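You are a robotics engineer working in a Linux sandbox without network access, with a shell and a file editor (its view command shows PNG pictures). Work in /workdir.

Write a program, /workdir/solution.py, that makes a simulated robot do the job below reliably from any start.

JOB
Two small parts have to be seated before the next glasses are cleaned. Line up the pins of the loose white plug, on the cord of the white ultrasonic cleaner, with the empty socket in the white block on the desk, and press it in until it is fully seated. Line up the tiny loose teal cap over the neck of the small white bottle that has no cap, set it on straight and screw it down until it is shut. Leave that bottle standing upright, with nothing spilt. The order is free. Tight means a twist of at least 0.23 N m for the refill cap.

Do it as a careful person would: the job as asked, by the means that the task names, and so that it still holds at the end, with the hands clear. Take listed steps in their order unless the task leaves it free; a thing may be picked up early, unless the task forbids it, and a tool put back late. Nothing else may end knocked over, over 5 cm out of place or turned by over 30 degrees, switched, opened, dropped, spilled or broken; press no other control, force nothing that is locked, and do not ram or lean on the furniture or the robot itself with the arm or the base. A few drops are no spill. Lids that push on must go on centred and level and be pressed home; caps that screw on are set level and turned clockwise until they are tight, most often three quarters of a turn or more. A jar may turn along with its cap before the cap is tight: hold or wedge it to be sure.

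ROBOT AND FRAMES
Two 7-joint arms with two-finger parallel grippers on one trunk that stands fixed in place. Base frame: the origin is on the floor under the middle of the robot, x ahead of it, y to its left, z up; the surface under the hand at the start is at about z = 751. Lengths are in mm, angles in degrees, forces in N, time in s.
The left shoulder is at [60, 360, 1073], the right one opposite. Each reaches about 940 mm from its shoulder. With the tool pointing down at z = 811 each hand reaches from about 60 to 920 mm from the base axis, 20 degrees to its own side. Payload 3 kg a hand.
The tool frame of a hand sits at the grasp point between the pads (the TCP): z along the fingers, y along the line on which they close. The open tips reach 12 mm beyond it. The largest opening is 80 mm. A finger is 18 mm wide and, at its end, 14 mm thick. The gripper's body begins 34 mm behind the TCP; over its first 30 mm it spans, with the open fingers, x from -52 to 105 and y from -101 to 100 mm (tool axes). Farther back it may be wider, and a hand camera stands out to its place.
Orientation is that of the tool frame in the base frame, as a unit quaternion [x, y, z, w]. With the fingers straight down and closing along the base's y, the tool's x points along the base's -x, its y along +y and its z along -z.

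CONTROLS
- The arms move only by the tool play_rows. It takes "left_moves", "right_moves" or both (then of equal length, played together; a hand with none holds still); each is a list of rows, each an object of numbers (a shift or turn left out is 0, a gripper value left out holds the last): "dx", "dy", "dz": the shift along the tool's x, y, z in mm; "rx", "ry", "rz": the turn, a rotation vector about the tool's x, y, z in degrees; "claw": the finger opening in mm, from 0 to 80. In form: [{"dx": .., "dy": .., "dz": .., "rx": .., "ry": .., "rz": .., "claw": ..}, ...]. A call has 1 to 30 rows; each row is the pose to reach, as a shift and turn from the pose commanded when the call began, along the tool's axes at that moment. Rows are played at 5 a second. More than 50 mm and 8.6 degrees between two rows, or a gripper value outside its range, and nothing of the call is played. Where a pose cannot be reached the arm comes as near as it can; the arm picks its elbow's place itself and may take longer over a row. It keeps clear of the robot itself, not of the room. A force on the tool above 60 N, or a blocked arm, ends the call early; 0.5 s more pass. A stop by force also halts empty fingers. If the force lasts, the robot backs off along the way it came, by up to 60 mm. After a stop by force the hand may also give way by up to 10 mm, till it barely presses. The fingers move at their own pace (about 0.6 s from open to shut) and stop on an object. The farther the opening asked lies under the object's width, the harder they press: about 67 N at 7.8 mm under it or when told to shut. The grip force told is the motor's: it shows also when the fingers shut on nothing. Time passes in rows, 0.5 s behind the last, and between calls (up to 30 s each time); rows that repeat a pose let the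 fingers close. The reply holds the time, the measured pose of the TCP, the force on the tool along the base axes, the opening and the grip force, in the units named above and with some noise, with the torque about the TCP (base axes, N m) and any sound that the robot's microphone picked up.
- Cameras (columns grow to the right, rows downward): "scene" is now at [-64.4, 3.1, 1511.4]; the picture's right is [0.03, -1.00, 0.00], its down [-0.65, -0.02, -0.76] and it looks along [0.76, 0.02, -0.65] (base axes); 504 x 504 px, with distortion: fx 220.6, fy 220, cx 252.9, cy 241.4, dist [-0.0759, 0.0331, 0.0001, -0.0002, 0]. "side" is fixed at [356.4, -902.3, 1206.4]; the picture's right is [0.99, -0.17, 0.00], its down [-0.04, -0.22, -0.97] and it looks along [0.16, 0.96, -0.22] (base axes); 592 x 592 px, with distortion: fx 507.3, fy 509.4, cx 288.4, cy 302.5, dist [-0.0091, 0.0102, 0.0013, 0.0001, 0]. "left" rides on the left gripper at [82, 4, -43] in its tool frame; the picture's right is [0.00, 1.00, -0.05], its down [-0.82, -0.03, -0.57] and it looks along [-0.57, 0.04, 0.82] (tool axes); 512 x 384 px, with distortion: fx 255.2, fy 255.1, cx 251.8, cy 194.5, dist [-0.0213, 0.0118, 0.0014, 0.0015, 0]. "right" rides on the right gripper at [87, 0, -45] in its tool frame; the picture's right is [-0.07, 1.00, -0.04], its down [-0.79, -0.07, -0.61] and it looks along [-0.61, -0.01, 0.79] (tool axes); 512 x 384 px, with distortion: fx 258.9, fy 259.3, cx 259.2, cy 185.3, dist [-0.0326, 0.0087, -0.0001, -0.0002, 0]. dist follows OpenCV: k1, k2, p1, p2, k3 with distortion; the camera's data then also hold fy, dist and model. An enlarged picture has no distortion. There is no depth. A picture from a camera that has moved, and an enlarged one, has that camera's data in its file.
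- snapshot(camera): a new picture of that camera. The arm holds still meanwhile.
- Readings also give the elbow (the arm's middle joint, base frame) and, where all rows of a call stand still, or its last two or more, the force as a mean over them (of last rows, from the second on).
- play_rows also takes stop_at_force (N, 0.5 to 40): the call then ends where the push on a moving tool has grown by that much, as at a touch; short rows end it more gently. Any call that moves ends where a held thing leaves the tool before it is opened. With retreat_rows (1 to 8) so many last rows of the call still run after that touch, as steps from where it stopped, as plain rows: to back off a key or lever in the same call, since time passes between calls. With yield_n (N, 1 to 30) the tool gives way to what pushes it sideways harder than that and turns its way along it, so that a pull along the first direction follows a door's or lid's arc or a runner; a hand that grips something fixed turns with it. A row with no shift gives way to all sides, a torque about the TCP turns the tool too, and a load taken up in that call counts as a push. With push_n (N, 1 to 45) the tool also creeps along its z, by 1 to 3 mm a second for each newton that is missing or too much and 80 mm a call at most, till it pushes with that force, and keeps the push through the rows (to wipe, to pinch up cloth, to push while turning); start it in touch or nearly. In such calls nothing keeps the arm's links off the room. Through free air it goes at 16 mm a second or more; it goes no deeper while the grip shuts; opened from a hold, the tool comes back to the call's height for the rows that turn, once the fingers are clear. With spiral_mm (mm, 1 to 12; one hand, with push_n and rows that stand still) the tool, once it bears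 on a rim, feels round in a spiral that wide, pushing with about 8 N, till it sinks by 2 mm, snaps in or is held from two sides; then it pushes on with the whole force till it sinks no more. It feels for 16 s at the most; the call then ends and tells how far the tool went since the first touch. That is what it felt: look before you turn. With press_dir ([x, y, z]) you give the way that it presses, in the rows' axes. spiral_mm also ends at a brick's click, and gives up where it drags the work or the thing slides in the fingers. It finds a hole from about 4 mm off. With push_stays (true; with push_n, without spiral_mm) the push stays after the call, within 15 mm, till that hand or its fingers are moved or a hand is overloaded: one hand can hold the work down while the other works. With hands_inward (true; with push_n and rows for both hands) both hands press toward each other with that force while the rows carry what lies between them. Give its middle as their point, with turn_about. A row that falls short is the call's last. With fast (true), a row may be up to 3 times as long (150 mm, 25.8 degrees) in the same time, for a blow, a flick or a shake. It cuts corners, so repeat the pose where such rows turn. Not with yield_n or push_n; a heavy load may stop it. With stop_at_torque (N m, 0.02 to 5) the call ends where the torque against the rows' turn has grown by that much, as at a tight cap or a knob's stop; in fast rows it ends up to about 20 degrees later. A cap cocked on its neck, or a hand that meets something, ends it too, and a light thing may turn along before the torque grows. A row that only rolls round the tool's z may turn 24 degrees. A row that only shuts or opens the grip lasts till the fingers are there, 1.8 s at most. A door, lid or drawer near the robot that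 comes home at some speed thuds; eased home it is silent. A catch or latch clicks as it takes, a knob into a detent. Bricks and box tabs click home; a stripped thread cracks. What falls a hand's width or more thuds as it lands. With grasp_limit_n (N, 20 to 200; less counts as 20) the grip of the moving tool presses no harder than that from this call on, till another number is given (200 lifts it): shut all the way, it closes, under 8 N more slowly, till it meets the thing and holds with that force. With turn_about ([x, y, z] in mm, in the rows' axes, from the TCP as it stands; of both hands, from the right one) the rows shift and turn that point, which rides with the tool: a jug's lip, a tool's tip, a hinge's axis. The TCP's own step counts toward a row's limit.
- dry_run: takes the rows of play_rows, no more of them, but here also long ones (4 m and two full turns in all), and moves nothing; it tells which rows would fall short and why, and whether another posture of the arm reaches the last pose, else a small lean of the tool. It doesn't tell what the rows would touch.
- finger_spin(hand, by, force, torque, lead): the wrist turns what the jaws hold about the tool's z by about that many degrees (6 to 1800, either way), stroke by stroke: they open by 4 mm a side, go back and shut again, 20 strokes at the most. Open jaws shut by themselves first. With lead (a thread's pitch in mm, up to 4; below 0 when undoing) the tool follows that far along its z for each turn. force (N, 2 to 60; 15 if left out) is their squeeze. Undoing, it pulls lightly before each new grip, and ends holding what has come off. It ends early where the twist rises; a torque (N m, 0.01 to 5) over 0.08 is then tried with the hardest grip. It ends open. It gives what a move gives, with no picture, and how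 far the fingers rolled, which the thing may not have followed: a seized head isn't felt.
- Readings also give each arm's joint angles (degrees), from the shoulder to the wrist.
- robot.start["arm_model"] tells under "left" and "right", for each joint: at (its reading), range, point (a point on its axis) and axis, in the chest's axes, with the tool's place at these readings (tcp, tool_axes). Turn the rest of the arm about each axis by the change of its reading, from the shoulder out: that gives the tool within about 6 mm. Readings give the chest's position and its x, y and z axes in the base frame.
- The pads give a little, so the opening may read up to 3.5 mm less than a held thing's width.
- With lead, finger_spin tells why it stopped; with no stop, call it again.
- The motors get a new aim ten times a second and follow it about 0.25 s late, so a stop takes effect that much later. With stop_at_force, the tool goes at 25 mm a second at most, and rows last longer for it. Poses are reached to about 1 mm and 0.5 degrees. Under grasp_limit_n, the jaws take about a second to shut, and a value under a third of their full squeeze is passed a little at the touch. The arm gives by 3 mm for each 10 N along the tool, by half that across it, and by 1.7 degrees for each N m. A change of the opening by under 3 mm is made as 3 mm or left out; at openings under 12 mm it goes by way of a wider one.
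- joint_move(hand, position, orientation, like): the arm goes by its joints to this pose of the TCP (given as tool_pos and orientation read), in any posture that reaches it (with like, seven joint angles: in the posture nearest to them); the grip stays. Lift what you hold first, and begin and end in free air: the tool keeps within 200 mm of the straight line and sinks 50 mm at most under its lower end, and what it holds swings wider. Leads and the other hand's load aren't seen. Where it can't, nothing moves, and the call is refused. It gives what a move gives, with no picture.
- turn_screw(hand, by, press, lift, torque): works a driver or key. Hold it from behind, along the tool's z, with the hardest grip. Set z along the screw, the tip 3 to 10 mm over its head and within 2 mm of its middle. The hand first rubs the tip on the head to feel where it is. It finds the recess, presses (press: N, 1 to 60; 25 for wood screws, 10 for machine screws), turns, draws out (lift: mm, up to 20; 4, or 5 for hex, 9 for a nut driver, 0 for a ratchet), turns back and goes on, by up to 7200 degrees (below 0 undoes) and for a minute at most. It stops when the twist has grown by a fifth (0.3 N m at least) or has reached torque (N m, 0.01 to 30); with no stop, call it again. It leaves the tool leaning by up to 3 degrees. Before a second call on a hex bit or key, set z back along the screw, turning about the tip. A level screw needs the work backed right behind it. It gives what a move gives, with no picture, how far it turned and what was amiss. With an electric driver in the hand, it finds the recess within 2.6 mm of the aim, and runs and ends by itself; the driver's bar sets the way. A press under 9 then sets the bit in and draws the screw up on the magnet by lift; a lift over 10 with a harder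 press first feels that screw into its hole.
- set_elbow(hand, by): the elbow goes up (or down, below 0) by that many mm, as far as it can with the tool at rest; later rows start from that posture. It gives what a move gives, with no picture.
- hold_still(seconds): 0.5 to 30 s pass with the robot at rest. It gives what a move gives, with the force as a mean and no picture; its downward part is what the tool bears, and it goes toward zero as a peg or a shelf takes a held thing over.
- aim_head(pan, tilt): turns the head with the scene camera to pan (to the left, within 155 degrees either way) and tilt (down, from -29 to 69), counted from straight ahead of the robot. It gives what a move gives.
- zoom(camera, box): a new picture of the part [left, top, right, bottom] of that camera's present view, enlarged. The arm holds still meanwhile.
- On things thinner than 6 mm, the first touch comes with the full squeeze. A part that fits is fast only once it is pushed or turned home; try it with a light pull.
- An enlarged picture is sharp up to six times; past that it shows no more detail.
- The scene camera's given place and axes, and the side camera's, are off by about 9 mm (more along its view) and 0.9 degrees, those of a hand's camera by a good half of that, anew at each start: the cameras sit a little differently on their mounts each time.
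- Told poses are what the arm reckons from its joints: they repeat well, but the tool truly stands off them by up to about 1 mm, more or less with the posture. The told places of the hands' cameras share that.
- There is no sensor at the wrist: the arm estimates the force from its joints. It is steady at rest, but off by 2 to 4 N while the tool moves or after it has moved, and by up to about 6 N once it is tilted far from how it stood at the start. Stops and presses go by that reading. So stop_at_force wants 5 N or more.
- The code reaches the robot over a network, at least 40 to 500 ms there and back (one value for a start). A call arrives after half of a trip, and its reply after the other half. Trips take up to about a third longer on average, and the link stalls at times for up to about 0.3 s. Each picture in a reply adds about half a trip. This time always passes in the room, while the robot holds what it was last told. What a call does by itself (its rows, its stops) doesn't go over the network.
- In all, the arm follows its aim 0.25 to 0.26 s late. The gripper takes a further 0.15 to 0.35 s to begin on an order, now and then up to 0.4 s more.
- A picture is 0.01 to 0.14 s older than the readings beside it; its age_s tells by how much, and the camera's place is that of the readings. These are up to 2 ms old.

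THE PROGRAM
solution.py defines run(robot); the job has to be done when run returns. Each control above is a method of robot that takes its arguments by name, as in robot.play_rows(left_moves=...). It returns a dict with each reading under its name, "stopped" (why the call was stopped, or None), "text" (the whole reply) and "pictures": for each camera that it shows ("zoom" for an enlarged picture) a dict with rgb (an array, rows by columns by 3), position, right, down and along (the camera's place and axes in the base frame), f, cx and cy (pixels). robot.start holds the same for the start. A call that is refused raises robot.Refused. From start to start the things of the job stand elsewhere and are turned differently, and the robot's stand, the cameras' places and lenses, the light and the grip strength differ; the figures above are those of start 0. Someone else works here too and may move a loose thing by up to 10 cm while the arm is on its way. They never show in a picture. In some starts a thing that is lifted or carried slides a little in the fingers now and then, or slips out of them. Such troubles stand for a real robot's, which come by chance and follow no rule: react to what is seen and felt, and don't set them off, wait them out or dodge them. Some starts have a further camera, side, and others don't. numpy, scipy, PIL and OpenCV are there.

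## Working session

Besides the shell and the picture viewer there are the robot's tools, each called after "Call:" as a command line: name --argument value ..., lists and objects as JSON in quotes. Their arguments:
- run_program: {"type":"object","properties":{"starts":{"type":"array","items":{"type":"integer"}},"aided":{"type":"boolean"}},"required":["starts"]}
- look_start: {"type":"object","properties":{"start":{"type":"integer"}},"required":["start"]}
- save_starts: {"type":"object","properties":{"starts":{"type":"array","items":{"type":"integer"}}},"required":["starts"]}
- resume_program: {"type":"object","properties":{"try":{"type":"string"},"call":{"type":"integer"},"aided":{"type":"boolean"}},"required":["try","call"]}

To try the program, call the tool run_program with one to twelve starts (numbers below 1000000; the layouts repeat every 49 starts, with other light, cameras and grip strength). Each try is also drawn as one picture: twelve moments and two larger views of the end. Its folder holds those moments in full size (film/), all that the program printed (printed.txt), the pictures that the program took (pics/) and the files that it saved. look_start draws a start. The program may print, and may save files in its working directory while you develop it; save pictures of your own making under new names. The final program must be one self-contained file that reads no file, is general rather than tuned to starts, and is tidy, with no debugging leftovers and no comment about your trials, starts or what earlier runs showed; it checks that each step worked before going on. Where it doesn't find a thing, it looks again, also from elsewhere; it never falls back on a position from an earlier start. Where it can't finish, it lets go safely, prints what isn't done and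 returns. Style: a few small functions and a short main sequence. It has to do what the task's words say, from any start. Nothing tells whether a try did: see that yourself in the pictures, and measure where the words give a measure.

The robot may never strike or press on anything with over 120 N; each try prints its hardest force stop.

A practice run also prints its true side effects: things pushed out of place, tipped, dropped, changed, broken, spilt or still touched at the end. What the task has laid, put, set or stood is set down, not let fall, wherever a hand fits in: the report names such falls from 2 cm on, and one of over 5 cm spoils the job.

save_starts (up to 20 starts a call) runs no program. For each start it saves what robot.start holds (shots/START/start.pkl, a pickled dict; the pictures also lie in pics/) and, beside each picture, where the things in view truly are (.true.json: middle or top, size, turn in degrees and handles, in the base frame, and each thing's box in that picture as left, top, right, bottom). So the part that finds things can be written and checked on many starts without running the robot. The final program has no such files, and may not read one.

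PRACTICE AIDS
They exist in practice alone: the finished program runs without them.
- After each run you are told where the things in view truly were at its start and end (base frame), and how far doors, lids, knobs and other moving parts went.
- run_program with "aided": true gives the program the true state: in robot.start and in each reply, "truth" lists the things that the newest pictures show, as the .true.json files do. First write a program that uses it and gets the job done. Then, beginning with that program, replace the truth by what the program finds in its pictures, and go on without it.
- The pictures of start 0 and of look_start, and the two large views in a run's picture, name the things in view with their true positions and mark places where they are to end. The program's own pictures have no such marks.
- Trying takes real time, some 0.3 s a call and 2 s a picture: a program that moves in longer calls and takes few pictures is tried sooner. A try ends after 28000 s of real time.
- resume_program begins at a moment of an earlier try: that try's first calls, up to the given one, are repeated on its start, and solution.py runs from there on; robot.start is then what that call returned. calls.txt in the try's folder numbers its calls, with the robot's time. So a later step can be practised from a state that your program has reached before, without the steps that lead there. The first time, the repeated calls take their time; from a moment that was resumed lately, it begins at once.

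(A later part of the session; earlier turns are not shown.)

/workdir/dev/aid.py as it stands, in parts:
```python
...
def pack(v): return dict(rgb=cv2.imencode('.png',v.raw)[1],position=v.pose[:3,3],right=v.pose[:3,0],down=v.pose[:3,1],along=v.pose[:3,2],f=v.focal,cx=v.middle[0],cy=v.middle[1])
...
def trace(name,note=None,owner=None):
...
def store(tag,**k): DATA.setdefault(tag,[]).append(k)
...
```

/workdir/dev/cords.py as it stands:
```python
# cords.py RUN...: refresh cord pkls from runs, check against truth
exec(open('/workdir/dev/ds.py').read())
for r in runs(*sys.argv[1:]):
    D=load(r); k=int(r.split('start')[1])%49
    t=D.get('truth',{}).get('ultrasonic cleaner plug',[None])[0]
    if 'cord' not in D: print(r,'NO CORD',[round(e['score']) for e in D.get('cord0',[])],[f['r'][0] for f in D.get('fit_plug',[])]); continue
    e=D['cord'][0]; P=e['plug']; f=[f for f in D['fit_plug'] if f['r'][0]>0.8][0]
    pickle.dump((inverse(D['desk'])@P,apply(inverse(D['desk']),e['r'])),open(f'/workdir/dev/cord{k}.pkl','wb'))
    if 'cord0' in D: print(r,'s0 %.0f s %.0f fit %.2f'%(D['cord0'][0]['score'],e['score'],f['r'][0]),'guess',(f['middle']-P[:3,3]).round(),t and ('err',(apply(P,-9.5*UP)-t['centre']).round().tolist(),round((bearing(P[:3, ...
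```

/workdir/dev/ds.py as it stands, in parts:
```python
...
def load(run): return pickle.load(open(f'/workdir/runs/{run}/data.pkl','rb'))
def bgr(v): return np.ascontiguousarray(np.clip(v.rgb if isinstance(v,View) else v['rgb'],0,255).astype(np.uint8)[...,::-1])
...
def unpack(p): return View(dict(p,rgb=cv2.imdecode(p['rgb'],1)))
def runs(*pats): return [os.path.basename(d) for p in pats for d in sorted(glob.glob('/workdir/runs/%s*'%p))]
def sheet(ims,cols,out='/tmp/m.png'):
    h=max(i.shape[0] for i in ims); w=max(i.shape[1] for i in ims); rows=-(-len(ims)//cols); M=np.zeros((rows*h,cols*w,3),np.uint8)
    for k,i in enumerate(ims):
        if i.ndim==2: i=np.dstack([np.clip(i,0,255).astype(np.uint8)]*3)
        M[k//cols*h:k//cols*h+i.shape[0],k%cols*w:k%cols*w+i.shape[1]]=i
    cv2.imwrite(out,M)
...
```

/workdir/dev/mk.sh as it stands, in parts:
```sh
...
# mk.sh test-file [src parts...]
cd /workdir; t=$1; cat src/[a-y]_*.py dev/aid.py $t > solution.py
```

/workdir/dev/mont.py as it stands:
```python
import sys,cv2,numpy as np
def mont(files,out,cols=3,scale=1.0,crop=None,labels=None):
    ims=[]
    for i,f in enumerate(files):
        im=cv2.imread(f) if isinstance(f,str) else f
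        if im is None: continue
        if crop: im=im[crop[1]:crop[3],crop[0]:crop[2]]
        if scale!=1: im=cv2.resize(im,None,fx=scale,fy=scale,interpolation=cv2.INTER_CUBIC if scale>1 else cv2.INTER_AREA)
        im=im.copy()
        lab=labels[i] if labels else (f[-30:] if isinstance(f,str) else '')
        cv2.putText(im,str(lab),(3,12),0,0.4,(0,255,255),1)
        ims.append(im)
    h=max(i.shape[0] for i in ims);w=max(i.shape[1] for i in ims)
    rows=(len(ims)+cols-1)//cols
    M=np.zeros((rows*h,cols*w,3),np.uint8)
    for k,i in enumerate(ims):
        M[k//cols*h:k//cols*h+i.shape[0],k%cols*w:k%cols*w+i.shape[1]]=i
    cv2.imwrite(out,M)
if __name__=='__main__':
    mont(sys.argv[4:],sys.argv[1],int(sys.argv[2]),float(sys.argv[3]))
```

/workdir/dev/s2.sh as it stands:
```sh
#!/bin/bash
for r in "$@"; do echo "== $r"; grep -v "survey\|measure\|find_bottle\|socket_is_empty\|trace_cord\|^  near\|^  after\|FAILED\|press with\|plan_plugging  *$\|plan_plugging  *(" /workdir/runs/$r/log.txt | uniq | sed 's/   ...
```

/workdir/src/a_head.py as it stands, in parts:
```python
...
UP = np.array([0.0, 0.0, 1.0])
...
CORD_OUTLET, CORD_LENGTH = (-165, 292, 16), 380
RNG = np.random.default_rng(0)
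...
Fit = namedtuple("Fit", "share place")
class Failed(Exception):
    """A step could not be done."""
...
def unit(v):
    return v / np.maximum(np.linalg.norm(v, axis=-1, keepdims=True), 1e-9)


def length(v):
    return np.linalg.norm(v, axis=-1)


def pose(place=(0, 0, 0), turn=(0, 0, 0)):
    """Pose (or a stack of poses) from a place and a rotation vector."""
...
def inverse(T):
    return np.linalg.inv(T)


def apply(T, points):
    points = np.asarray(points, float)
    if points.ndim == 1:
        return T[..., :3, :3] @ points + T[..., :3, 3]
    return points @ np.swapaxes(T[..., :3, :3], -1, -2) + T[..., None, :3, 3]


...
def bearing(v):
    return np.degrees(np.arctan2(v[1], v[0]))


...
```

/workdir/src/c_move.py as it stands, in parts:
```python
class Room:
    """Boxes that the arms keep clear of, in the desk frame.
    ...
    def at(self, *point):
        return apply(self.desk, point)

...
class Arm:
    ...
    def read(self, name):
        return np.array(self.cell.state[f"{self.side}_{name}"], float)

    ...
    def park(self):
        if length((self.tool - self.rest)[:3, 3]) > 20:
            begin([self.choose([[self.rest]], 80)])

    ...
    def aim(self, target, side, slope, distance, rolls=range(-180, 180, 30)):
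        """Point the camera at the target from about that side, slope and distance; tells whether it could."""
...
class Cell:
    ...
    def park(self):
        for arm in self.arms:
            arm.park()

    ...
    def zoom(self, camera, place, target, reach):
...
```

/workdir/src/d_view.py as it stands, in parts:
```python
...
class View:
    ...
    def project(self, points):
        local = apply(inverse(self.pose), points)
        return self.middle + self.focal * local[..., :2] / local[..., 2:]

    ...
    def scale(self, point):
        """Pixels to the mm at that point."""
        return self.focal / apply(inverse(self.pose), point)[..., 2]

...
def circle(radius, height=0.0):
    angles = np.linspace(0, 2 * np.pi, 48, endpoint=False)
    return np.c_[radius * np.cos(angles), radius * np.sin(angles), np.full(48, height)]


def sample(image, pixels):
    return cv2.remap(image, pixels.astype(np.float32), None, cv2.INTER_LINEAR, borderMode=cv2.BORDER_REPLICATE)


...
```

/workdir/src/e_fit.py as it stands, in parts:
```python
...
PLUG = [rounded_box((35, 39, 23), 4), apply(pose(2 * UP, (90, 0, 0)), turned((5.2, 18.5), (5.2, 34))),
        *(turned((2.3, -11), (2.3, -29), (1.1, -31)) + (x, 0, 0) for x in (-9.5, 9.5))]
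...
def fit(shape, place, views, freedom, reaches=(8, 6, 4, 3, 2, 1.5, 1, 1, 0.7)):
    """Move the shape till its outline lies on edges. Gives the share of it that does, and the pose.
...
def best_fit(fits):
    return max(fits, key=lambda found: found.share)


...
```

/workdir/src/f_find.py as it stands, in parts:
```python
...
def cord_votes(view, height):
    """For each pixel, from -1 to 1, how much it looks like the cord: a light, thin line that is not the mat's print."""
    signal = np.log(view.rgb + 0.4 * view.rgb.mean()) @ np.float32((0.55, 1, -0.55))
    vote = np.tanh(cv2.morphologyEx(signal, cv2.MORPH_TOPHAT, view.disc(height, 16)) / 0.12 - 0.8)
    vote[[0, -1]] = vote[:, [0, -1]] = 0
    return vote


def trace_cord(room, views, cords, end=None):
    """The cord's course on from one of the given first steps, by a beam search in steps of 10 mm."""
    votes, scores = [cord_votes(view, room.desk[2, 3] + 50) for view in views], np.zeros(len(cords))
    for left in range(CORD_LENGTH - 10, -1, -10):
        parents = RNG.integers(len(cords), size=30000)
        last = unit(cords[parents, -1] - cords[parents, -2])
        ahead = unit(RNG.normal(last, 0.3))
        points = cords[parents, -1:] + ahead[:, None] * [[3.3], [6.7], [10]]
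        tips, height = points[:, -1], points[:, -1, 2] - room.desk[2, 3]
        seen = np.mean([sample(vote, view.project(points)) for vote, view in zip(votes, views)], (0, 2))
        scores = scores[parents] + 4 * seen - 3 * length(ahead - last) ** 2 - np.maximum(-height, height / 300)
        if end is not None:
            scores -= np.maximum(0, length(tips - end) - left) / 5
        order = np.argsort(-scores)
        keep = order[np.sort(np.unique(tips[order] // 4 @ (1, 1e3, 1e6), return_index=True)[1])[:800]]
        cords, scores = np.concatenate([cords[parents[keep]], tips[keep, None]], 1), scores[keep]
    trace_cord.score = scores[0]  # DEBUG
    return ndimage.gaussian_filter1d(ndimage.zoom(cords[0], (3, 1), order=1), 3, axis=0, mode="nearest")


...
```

View /tmp/m.png

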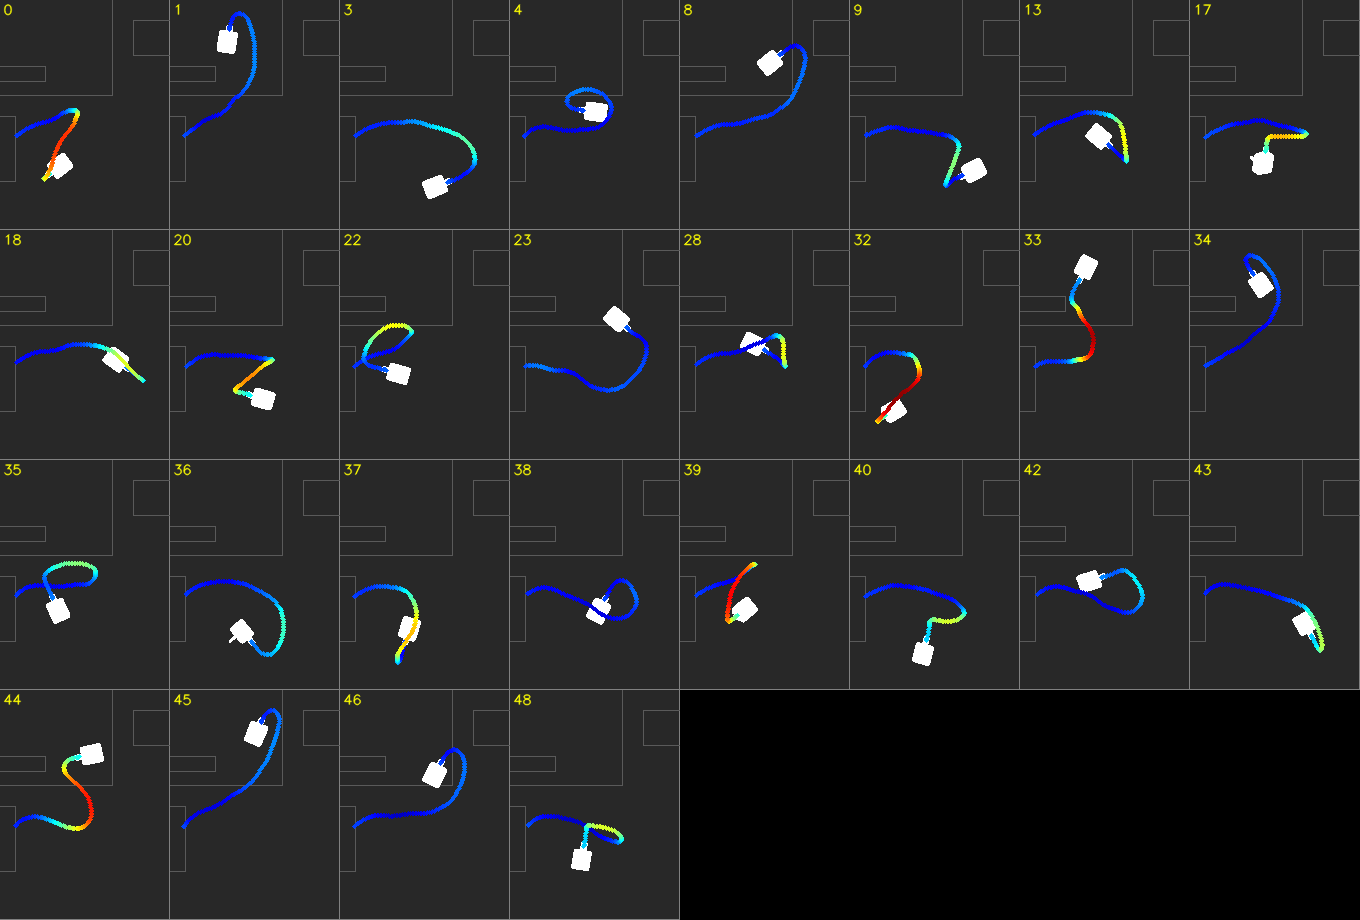

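```bash
cd /workdir && cat > /tmp/c.py <<'E'
exec(open('/workdir/dev/ds.py').read())
ims=[]
for r in runs(*sys.argv[1:]):
    D=load(r); e=D['cord0'][0]; print(r,apply(inverse(D['desk']),e['r'])[[0,-20,-10,-1]].round().tolist(),apply(inverse(D['desk']),D['truth']['ultrasonic cleaner plug'][0]['centre']).round())
    for p in e['views']:
        v=unpack(p); im=bgr(v); im=np.clip(im*(200/np.percentile(im,98)),0,255).astype(np.uint8)
        for q in v.project(e['r'])[::3]: cv2.circle(im,tuple(q.round().astype(int)),1,(0,0,255),-1)
        c=v.project(e['r'].mean(0)); ims.append(cv2.getRectSubPix(im,(210,210),tuple(c)))
sheet(ims,6)
E
python /tmp/c.py 040_start27 040_start29 040_start41 040_start47
```

```text
040_start27 [[-156.0, 282.0, 15.0], [-156.0, 243.0, 57.0], [-154.0, 239.0, 28.0], [-138.0, 239.0, 8.0]] [-211.  207.   22.]
040_start29 [[-153.0, 282.0, 15.0], [-141.0, 177.0, 21.0], [-137.0, 208.0, 12.0], [-136.0, 233.0, 11.0]] [-249.  105.   23.]
040_start41 [[-146.0, 272.0, 11.0], [-140.0, 216.0, 9.0], [-140.0, 248.0, 11.0], [-153.0, 268.0, 16.0]] [-232.  177.   23.]
040_start47 [[-158.0, 290.0, 18.0], [-190.0, 179.0, 61.0], [-178.0, 172.0, 36.0], [-175.0, 151.0, 22.0]] [-262.  177.   24.]
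```

View /tmp/m.png

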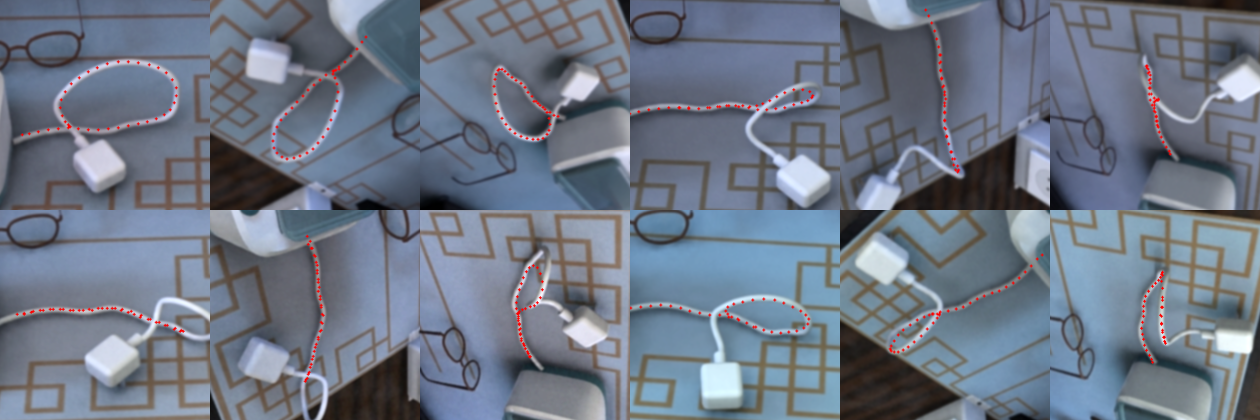

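```bash
cd /workdir && python - <<'E'
p='src/f_find.py'; s=open(p).read()
old=s[s.index('def trace_cord'):]
new='''def trace_cord(room, views):
    """The cord's course from its loose end to the cleaner, by a beam search from there in steps of 10 mm."""
    votes, scores = [cord_votes(view, room.desk[2, 3] + 50) for view in views], np.zeros(5000)
    cords = RNG.normal(room.at(*CORD_OUTLET), (15, 15, 3), (5000, 1, 3)) + [(-3, 9, 0), (0, 0, 0)]
    for _ in range(CORD_LENGTH // 10):
        parents = RNG.integers(len(cords), size=30000)
        last = unit(cords[parents, -1] - cords[parents, -2])
        ahead = unit(RNG.normal(last, 0.3))
        points = cords[parents, -1:] + ahead[:, None] * [[3.3], [6.7], [10]]
        tips, height = points[:, -1], points[:, -1, 2] - room.desk[2, 3]
        scores = scores[parents] - 3 * length(ahead - last) ** 2 - np.maximum(-height, height / 300)
        for vote, view in zip(votes, views):
            pixels = view.project(cords)
            fresh = (length(pixels[:, :-3] - pixels[:, -1:]) > 7 * view.scale(cords[:, -1:])).all(1)
            scores += np.minimum(sample(vote, view.project(points)).mean(1), fresh[parents]) * 4 / len(views)
        order = np.argsort(-scores)
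        keep = order[np.sort(np.unique(tips[order] // 4 @ (1, 1e3, 1e6), return_index=True)[1])[:800]]
        cords, scores = np.concatenate([cords[parents[keep]], tips[keep, None]], 1), scores[keep]
    trace_cord.score = scores[0]  # DEBUG
    return ndimage.gaussian_filter1d(ndimage.zoom(cords[0, ::-1], (3, 1), order=1), 2, axis=0, mode="nearest")


def fit_plug(room, views, cord):
    """The pose of the plug at the cord's loose end."""
    def rated(guess, reaches):
        share, place = fit(PLUG, guess, views, (5, 5, 5, 10, 10, 10), (*reaches, 3, 2, 1.5, 1.2))
        sleeve = cdist(apply(place, [(0, -40, 2)]), cord[:30]).min()
        lowest = apply(place, np.concatenate(PLUG))[:, 2].min() - room.desk[2, 3] - 1
        return Fit(share + place[2, 2] / 50 - max(0, sleeve - 6) / 60 - max(0, abs(lowest) - 4) / 60, place)

    fits = []
    for k, roll, ahead in itertools.product((0, 4, 8, 12, 16), range(0, 360, 40), (26, 40)):
        along = unit(cord[k] - cord[k + 5] + RNG.normal(0, 1.5, 3))
        guess = pose(cord[k] + ahead * along, (bearing(along) - 90) * UP)
        guess = guess @ pose(turn=(np.degrees(np.arcsin(along[2])), 0, 0)) @ pose(turn=(0, roll, 0))
        fits.append(rated(guess, (12, 9, 7, 5, 4)))
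    for _ in range(40):
        guess = best_fit(fits).place @ pose(RNG.normal(0, 2, 3), RNG.normal(0, 10, 3))
        fits.append(rated(guess @ pose(turn=(0, RNG.choice((0, 0, 0, 180)), 0)), (6, 4)))
    return best_fit(fits)


def find_plug(cell):
    """The pose of the loose plug and the course of its cord. The cord leads to the plug."""
    arm, room = cell.right, cell.room
    cell.park()
    middle, swing = room.at(-130, 150, 40), RNG.normal(0, 30 * cell.variety)
    near, wide = [], [cell.view(middle, 240)]
    wide += [arm.view(middle, 220) for side in (135, 240) if arm.aim(middle, side + swing, 40, 430)]
    cord = trace_cord(room, wide)
    place = np.r_[(cord[3] + 20 * unit(cord[3] - cord[10]))[:2], room.desk[2, 3] + 27]
    for side, slope in ((250, 45), (190, 75), (185, 40), (125, 50)):
        if arm.aim(place, side + swing, slope, 300):
            near.append(arm.view(place, 70))
            wide.append(arm.view(cord.mean(0), 200))
    if len(near) > 1:
        cord = trace_cord(room, wide)
        share, plug = fit_plug(room, near, cord)
        if share > 0.65:
            return plug, cord[length(cord[:30] - apply(plug, (0, -30, 2))).argmin():]
    raise Failed("the plug was not found")


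'''
s=s.replace(old,new); open(p,'w').write(s)
p='dev/aid.py'; s=open(p).read()
import re
s=re.sub(r"trace\('fit_plug'.*\n","trace('fit_plug',lambda r,room,v,c:store('fit_plug',views=[pack(x) for x in v],cord=c,r=tuple(r)) or 'n%d sc %.0f'%(len(v),trace_cord.score))\n",s)
s=re.sub(r"trace\('trace_cord'.*\n","trace('trace_cord',lambda r,room,v:store('cord' if len(v)>3 else 'cord0',views=[pack(x) for x in v],r=r,boxes=dict(room.boxes),score=trace_cord.score))\ntrace('find_plug',lambda r,cell:DATA['cord'][-1].update(plug=r[0],r=r[1]))\n",s)
open(p,'w').write(s)
E
sed -i 's/trace_cord\\|/trace_cord\\|find_plug\\|/' dev/s2.sh; sed -i "s/,'guess',(f\['middle'\]-P\[:3,3\]).round()//; s/>0.8\]/>0.65]/" dev/cords.py
cat > /tmp/c.py <<'E'
exec(open('/workdir/dev/ds.py').read())
for r in runs(*sys.argv[1:]):
    D=load(r); room=Room(); room.desk=D['desk']; t=D['truth']['ultrasonic cleaner plug'][0]; t0=time.time()
    if 'cord0' in D:
        cord=trace_cord(room,[unpack(v) for v in D['cord0'][0]['views']]); place=cord[3] + 20 * unit(cord[3] - cord[10])
        print(r,'s %.0f'%trace_cord.score,(place-t['centre']).round(),end=' ')
    else: print(r,end=' ')
    if 'cord' in D:
        cord=trace_cord(room,[unpack(v) for v in D['cord'][0]['views']]); f=[f for f in D['fit_plug'] if f['r'][0]>0.8][0]
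        sh,P=fit_plug(room,[unpack(v) for v in f['views']],cord)
        print('s %.0f fit %.2f'%(trace_cord.score,sh),(apply(P,-9.5*UP)-t['centre']).round(),round((bearing(P[:3,0])-t['yaw']+180)%360-180),'tilt',round(np.degrees(np.arccos(P[2,2]))-t['tilt']),'k',length(cord[:30] - apply(P, (0, -30, 2))).argmin(),end=' ')
    print('%.0fs'%(time.time()-t0),flush=True)
E
python /tmp/c.py 040_start[12] 037_start[012] > /tmp/o1 & python /tmp/c.py 040_start[345] 037_start3 > /tmp/o2; wait; cat /tmp/o1 /tmp/o2
```

```text
040_start17 s 119 [ 3. -9. 15.] s 121 fit 0.94 [-0.  0. -2.] 0 tilt 0 k 0 10s
040_start18 s 128 [  6. -30. -20.] s 125 fit 0.93 [ 0. -0.  1.] 1 tilt 1 k 0 10s
040_start22 s 117 [ 6. 25. 10.] s 115 fit 0.91 [-1.  0.  1.] 0 tilt 1 k 1 11s
040_start27 s 128 [11.  2. 13.] 1s
040_start29 s 118 [11.  7. 15.] 1s
037_start0 s 82 fit 0.47 [-39.  25.  -3.] 108 tilt 69 k 5 8s
037_start1 s 104 fit 0.25 [ 85. -11.  11.] 73 tilt 108 k 17 8s
037_start13 s 113 fit 0.96 [-0.  0. -0.] 0 tilt -1 k 3 9s
037_start20 s 125 fit 0.94 [-0. -0. -1.] 1 tilt 0 k 0 8s
037_start28 s 105 fit 0.95 [-1.  1. -0.] 0 tilt 1 k 0 8s
040_start39 s 113 [-7. 10. 22.] s 109 fit 0.94 [-1. -0. -0.] 0 tilt 0 k 0 10s
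040_start41 s 119 [ 2. -5. 29.] 1s
040_start43 s 126 [-27.  -9.   4.] s 118 fit 0.45 [-58. -44.  -0.] 149 tilt 62 k 15 10s
040_start44 s 106 [17. 28.  2.] s 102 fit 0.94 [ 0.  0. -0.] 1 tilt 0 k 0 10s
040_start47 s 114 [18. -2. 10.] 1s
040_start48 s 127 [33. -3.  0.] s 128 fit 0.89 [ 1.  1. -1.] 0 tilt 2 k 0 10s
040_start50 s 124 [ 42.  29. -17.] s 120 fit 0.24 [ 53.  31. -14.] -85 tilt 51 k 4 9s
037_start32 s 100 fit 0.94 [-0. -1.  0.] 0 tilt 0 k 3 8s
037_start33 s 73 fit 0.85 [ 2.  2. -1.] 1 tilt -1 k 2 6s
037_start37 s 120 fit 0.94 [-1. -1. -1.] -1 tilt 0 k 2 8s
```

```bash
cd /workdir && ls src dev && wc -l src/* && cat src/a_head.py src/b_arm.py
```

```text
dev:
aid.py
base0.py
base1.py
cord0.pkl
cord1.pkl
cord13.pkl
cord17.pkl
cord18.pkl
cord20.pkl
cord22.pkl
cord23.pkl
cord28.pkl
cord3.pkl
cord32.pkl
cord33.pkl
cord34.pkl
cord35.pkl
cord36.pkl
cord37.pkl
cord38.pkl
cord39.pkl
cord4.pkl
cord40.pkl
cord42.pkl
cord43.pkl
cord44.pkl
cord45.pkl
cord46.pkl
cord48.pkl
cord8.pkl
cord9.pkl
cords.py
ds.py
kin0.py
last.py
layout.py
mk.sh
mkr.sh
mont.py
off.py
ov.py
plot.py
s2.sh
sum.py
t1.py
t2.py
t3.py
t4.py
t5.py
t_cap.py
t_help.py
t_hook.py
t_plug.py
t_two.py
truth.py

src:
a_head.py
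b_arm.py
c_move.py
d_view.py
e_fit.py
f_find.py
g_cap.py
h_plug.py
i_plugging.py
j_main.py
   88 src/a_head.py
   64 src/b_arm.py
  283 src/c_move.py
   82 src/d_view.py
   87 src/e_fit.py
  174 src/f_find.py
  174 src/g_cap.py
  108 src/h_plug.py
  147 src/i_plugging.py
   23 src/j_main.py
 1230 total
"""Screw the cap on the refill bottle and plug in the ultrasonic cleaner.

Lengths are in mm and angles in degrees; a pose is a 4 x 4 matrix in the base frame.
"""
import contextlib
import itertools
from collections import namedtuple

import cv2
import numpy as np
from scipy import ndimage
from scipy.optimize import least_squares
from scipy.spatial.distance import cdist
from scipy.spatial.transform import Rotation
from scipy.stats import binom

UP = np.array([0.0, 0.0, 1.0])
TEAL, WHITE = (-1, 1, 0), (1, 1, -1)
PLUG_CLAW = 60
CORD_OUTLET, CORD_LENGTH = (-165, 292, 16), 380
RNG = np.random.default_rng(0)
SEEDS = np.array([(-a, 20, a, 110, b, 40, c) for a in (-40, 0, 40) for b in (-90, 0, 90) for c in (-130, 40)], float)

Plan = namedtuple("Plan", "worth arm route postures")
Fit = namedtuple("Fit", "share place")


class Failed(Exception):
    """A step could not be done."""


# ---------------------------------------------------------------- geometry

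def unit(v):
    return v / np.maximum(np.linalg.norm(v, axis=-1, keepdims=True), 1e-9)


def length(v):
    return np.linalg.norm(v, axis=-1)


def pose(place=(0, 0, 0), turn=(0, 0, 0)):
    """Pose (or a stack of poses) from a place and a rotation vector."""
    place, turn = np.broadcast_arrays(np.asarray(place, float), np.asarray(turn, float))
    T = np.tile(np.eye(4), place.shape[:-1] + (1, 1))
    T[..., :3, :3] = Rotation.from_rotvec(np.radians(turn)).as_matrix()
    T[..., :3, 3] = place
    return T


def turn_of(T):
    return np.degrees(Rotation.from_matrix(T[..., :3, :3]).as_rotvec())


def inverse(T):
    return np.linalg.inv(T)


def apply(T, points):
    points = np.asarray(points, float)
    if points.ndim == 1:
        return T[..., :3, :3] @ points + T[..., :3, 3]
    return points @ np.swapaxes(T[..., :3, :3], -1, -2) + T[..., None, :3, 3]


def shifted(T, by):
    return pose(by) @ T


def tool_pose(place, heading, lean=0.0):
    """Fingers down with the camera towards heading, then the fingers swung that way by lean."""
    return pose(place, (0, 0, heading)) @ pose(turn=(0, -lean, 0)) @ pose(turn=(180, 0, 0))


def bearing(v):
    return np.degrees(np.arctan2(v[1], v[0]))


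def heading_of(tool):
    return bearing(np.cross(UP, tool[:3, 1]))


def between(A, B, shares):
    """Poses on the straight way from A to B."""
    step = inverse(A) @ B
    return [A @ pose(step[..., :3, 3] * s, turn_of(step) * s) for s in shares]


# ---------------------------------------------------------------- arm model and planning

class Kinematics:
    """One arm as a chain of joints, wrapped in spheres. Works on stacks of postures."""

    def __init__(self, model, chest, camera):
        self.zero = np.array(model["at"])
        self.low, self.high = np.array(model["range"]).T
        self.low[3] = 35  # keeps the elbow short of its full stretch
        self.points = np.array(model["point"]) + chest
        self.axes = unit(np.array(model["axis"]))
        self.cross = np.cross(np.eye(3), self.axes[:, None])
        self.tool = pose(np.array(model["tcp"]) + chest, turn_of(np.array(model["tool_axes"]).T))
        shoulder, elbow, wrist = self.points[[1, 3, 4]]
        back = self.axes[4] * np.sign(self.axes[4] @ (elbow - wrist))
        forearm = ((0, 0, 58), (0, 65, 62), (70, 88, 42), (130, 80, 42), (190, 40, 62), (250, 0, 65), (320, 0, 68))
        self.links = [(4, wrist + b * back + s * self.axes[5], r) for b, s, r in forearm] + [
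            (2, elbow, 95), (2, (shoulder + elbow) / 2, 90),
            (0, shoulder, 125), (0, shoulder - 140 * UP, 90), (0, shoulder - 280 * UP, 105)]
        self.hand = np.array(
            [(0, y, -53, 21) for y in np.linspace(-82, 82, 9)] + [(0, y, -80, 30) for y in np.linspace(-75, 75, 7)]
            + [(-38, y, z, 18) for y in (-12, 12) for z in (-54, -72)]
            + [(*apply(camera, (0, 0, -15)), 22), (60, 0, -78, 16)]
            + [(0, 88, -105, 16), (0, 0, -128, 50), (0, -62, -122, 32), (0, 0, -190, 56), (0, 0, -245, 56)])

    def chain(self, Q):
        """The motion of each link away from the model's posture."""
        a = np.radians(Q - self.zero)[..., None, None]
        R = np.eye(3) + np.sin(a) * self.cross + (1 - np.cos(a)) * (self.cross @ self.cross)
        T = np.tile(np.eye(4), Q.shape + (1, 1))
        T[..., :3, :3] = R
        T[..., :3, 3] = self.points - np.einsum("bjkl,jl->bjk", R, self.points)
        for j in range(1, 7):
            T[:, j] = T[:, j - 1] @ T[:, j]
        return T

    def solve(self, Q, goals, steps=40):
        """Postures near Q that reach the goals, and which of them do."""
        for _ in range(steps):
            T = self.chain(Q)
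            tool = T[:, 6] @ self.tool
            miss = np.c_[(goals[..., :3, 3] - tool[:, :3, 3]) / 300,
                         np.radians(turn_of(goals[..., :3, :3] @ tool[:, :3, :3].swapaxes(1, 2)))]
            axes = np.einsum("bjkl,jl->bjk", T[..., :3, :3], self.axes)
            points = np.einsum("bjkl,jl->bjk", T[..., :3, :3], self.points) + T[..., :3, 3]
            J = np.concatenate([np.cross(axes, tool[:, None, :3, 3] - points) / 300, axes], 2)
            step = np.degrees(J @ np.linalg.solve(J.swapaxes(1, 2) @ J + 1e-3 * np.eye(6), miss[..., None]))[..., 0]
            Q = np.clip(Q + step / np.maximum(1, length(step) / 40)[:, None], self.low + 2, self.high - 2)
        return Q, length(miss) < 2e-3

    def hand_spheres(self, claw):
        """Centres and radii in the tool frame. The fingertips are left out, as they go among the things."""
        hand = np.array([(0, claw / 2 + 14, -22, 13), (0, -claw / 2 - 14, -22, 13), *self.hand])
        return hand[:, :3], hand[:, 3]

    def spheres(self, Q, claw):
        T, (hand, radii) = self.chain(Q), self.hand_spheres(claw)
        centres = [apply(T[:, 6] @ self.tool, hand)] + [apply(T[:, j], [c]) for j, c, _ in self.links]
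        return np.concatenate(centres, 1), np.r_[radii, [r for _, _, r in self.links]]

    def slack(self, Q):
        return np.minimum(Q - self.low, self.high - Q).min(-1)
```

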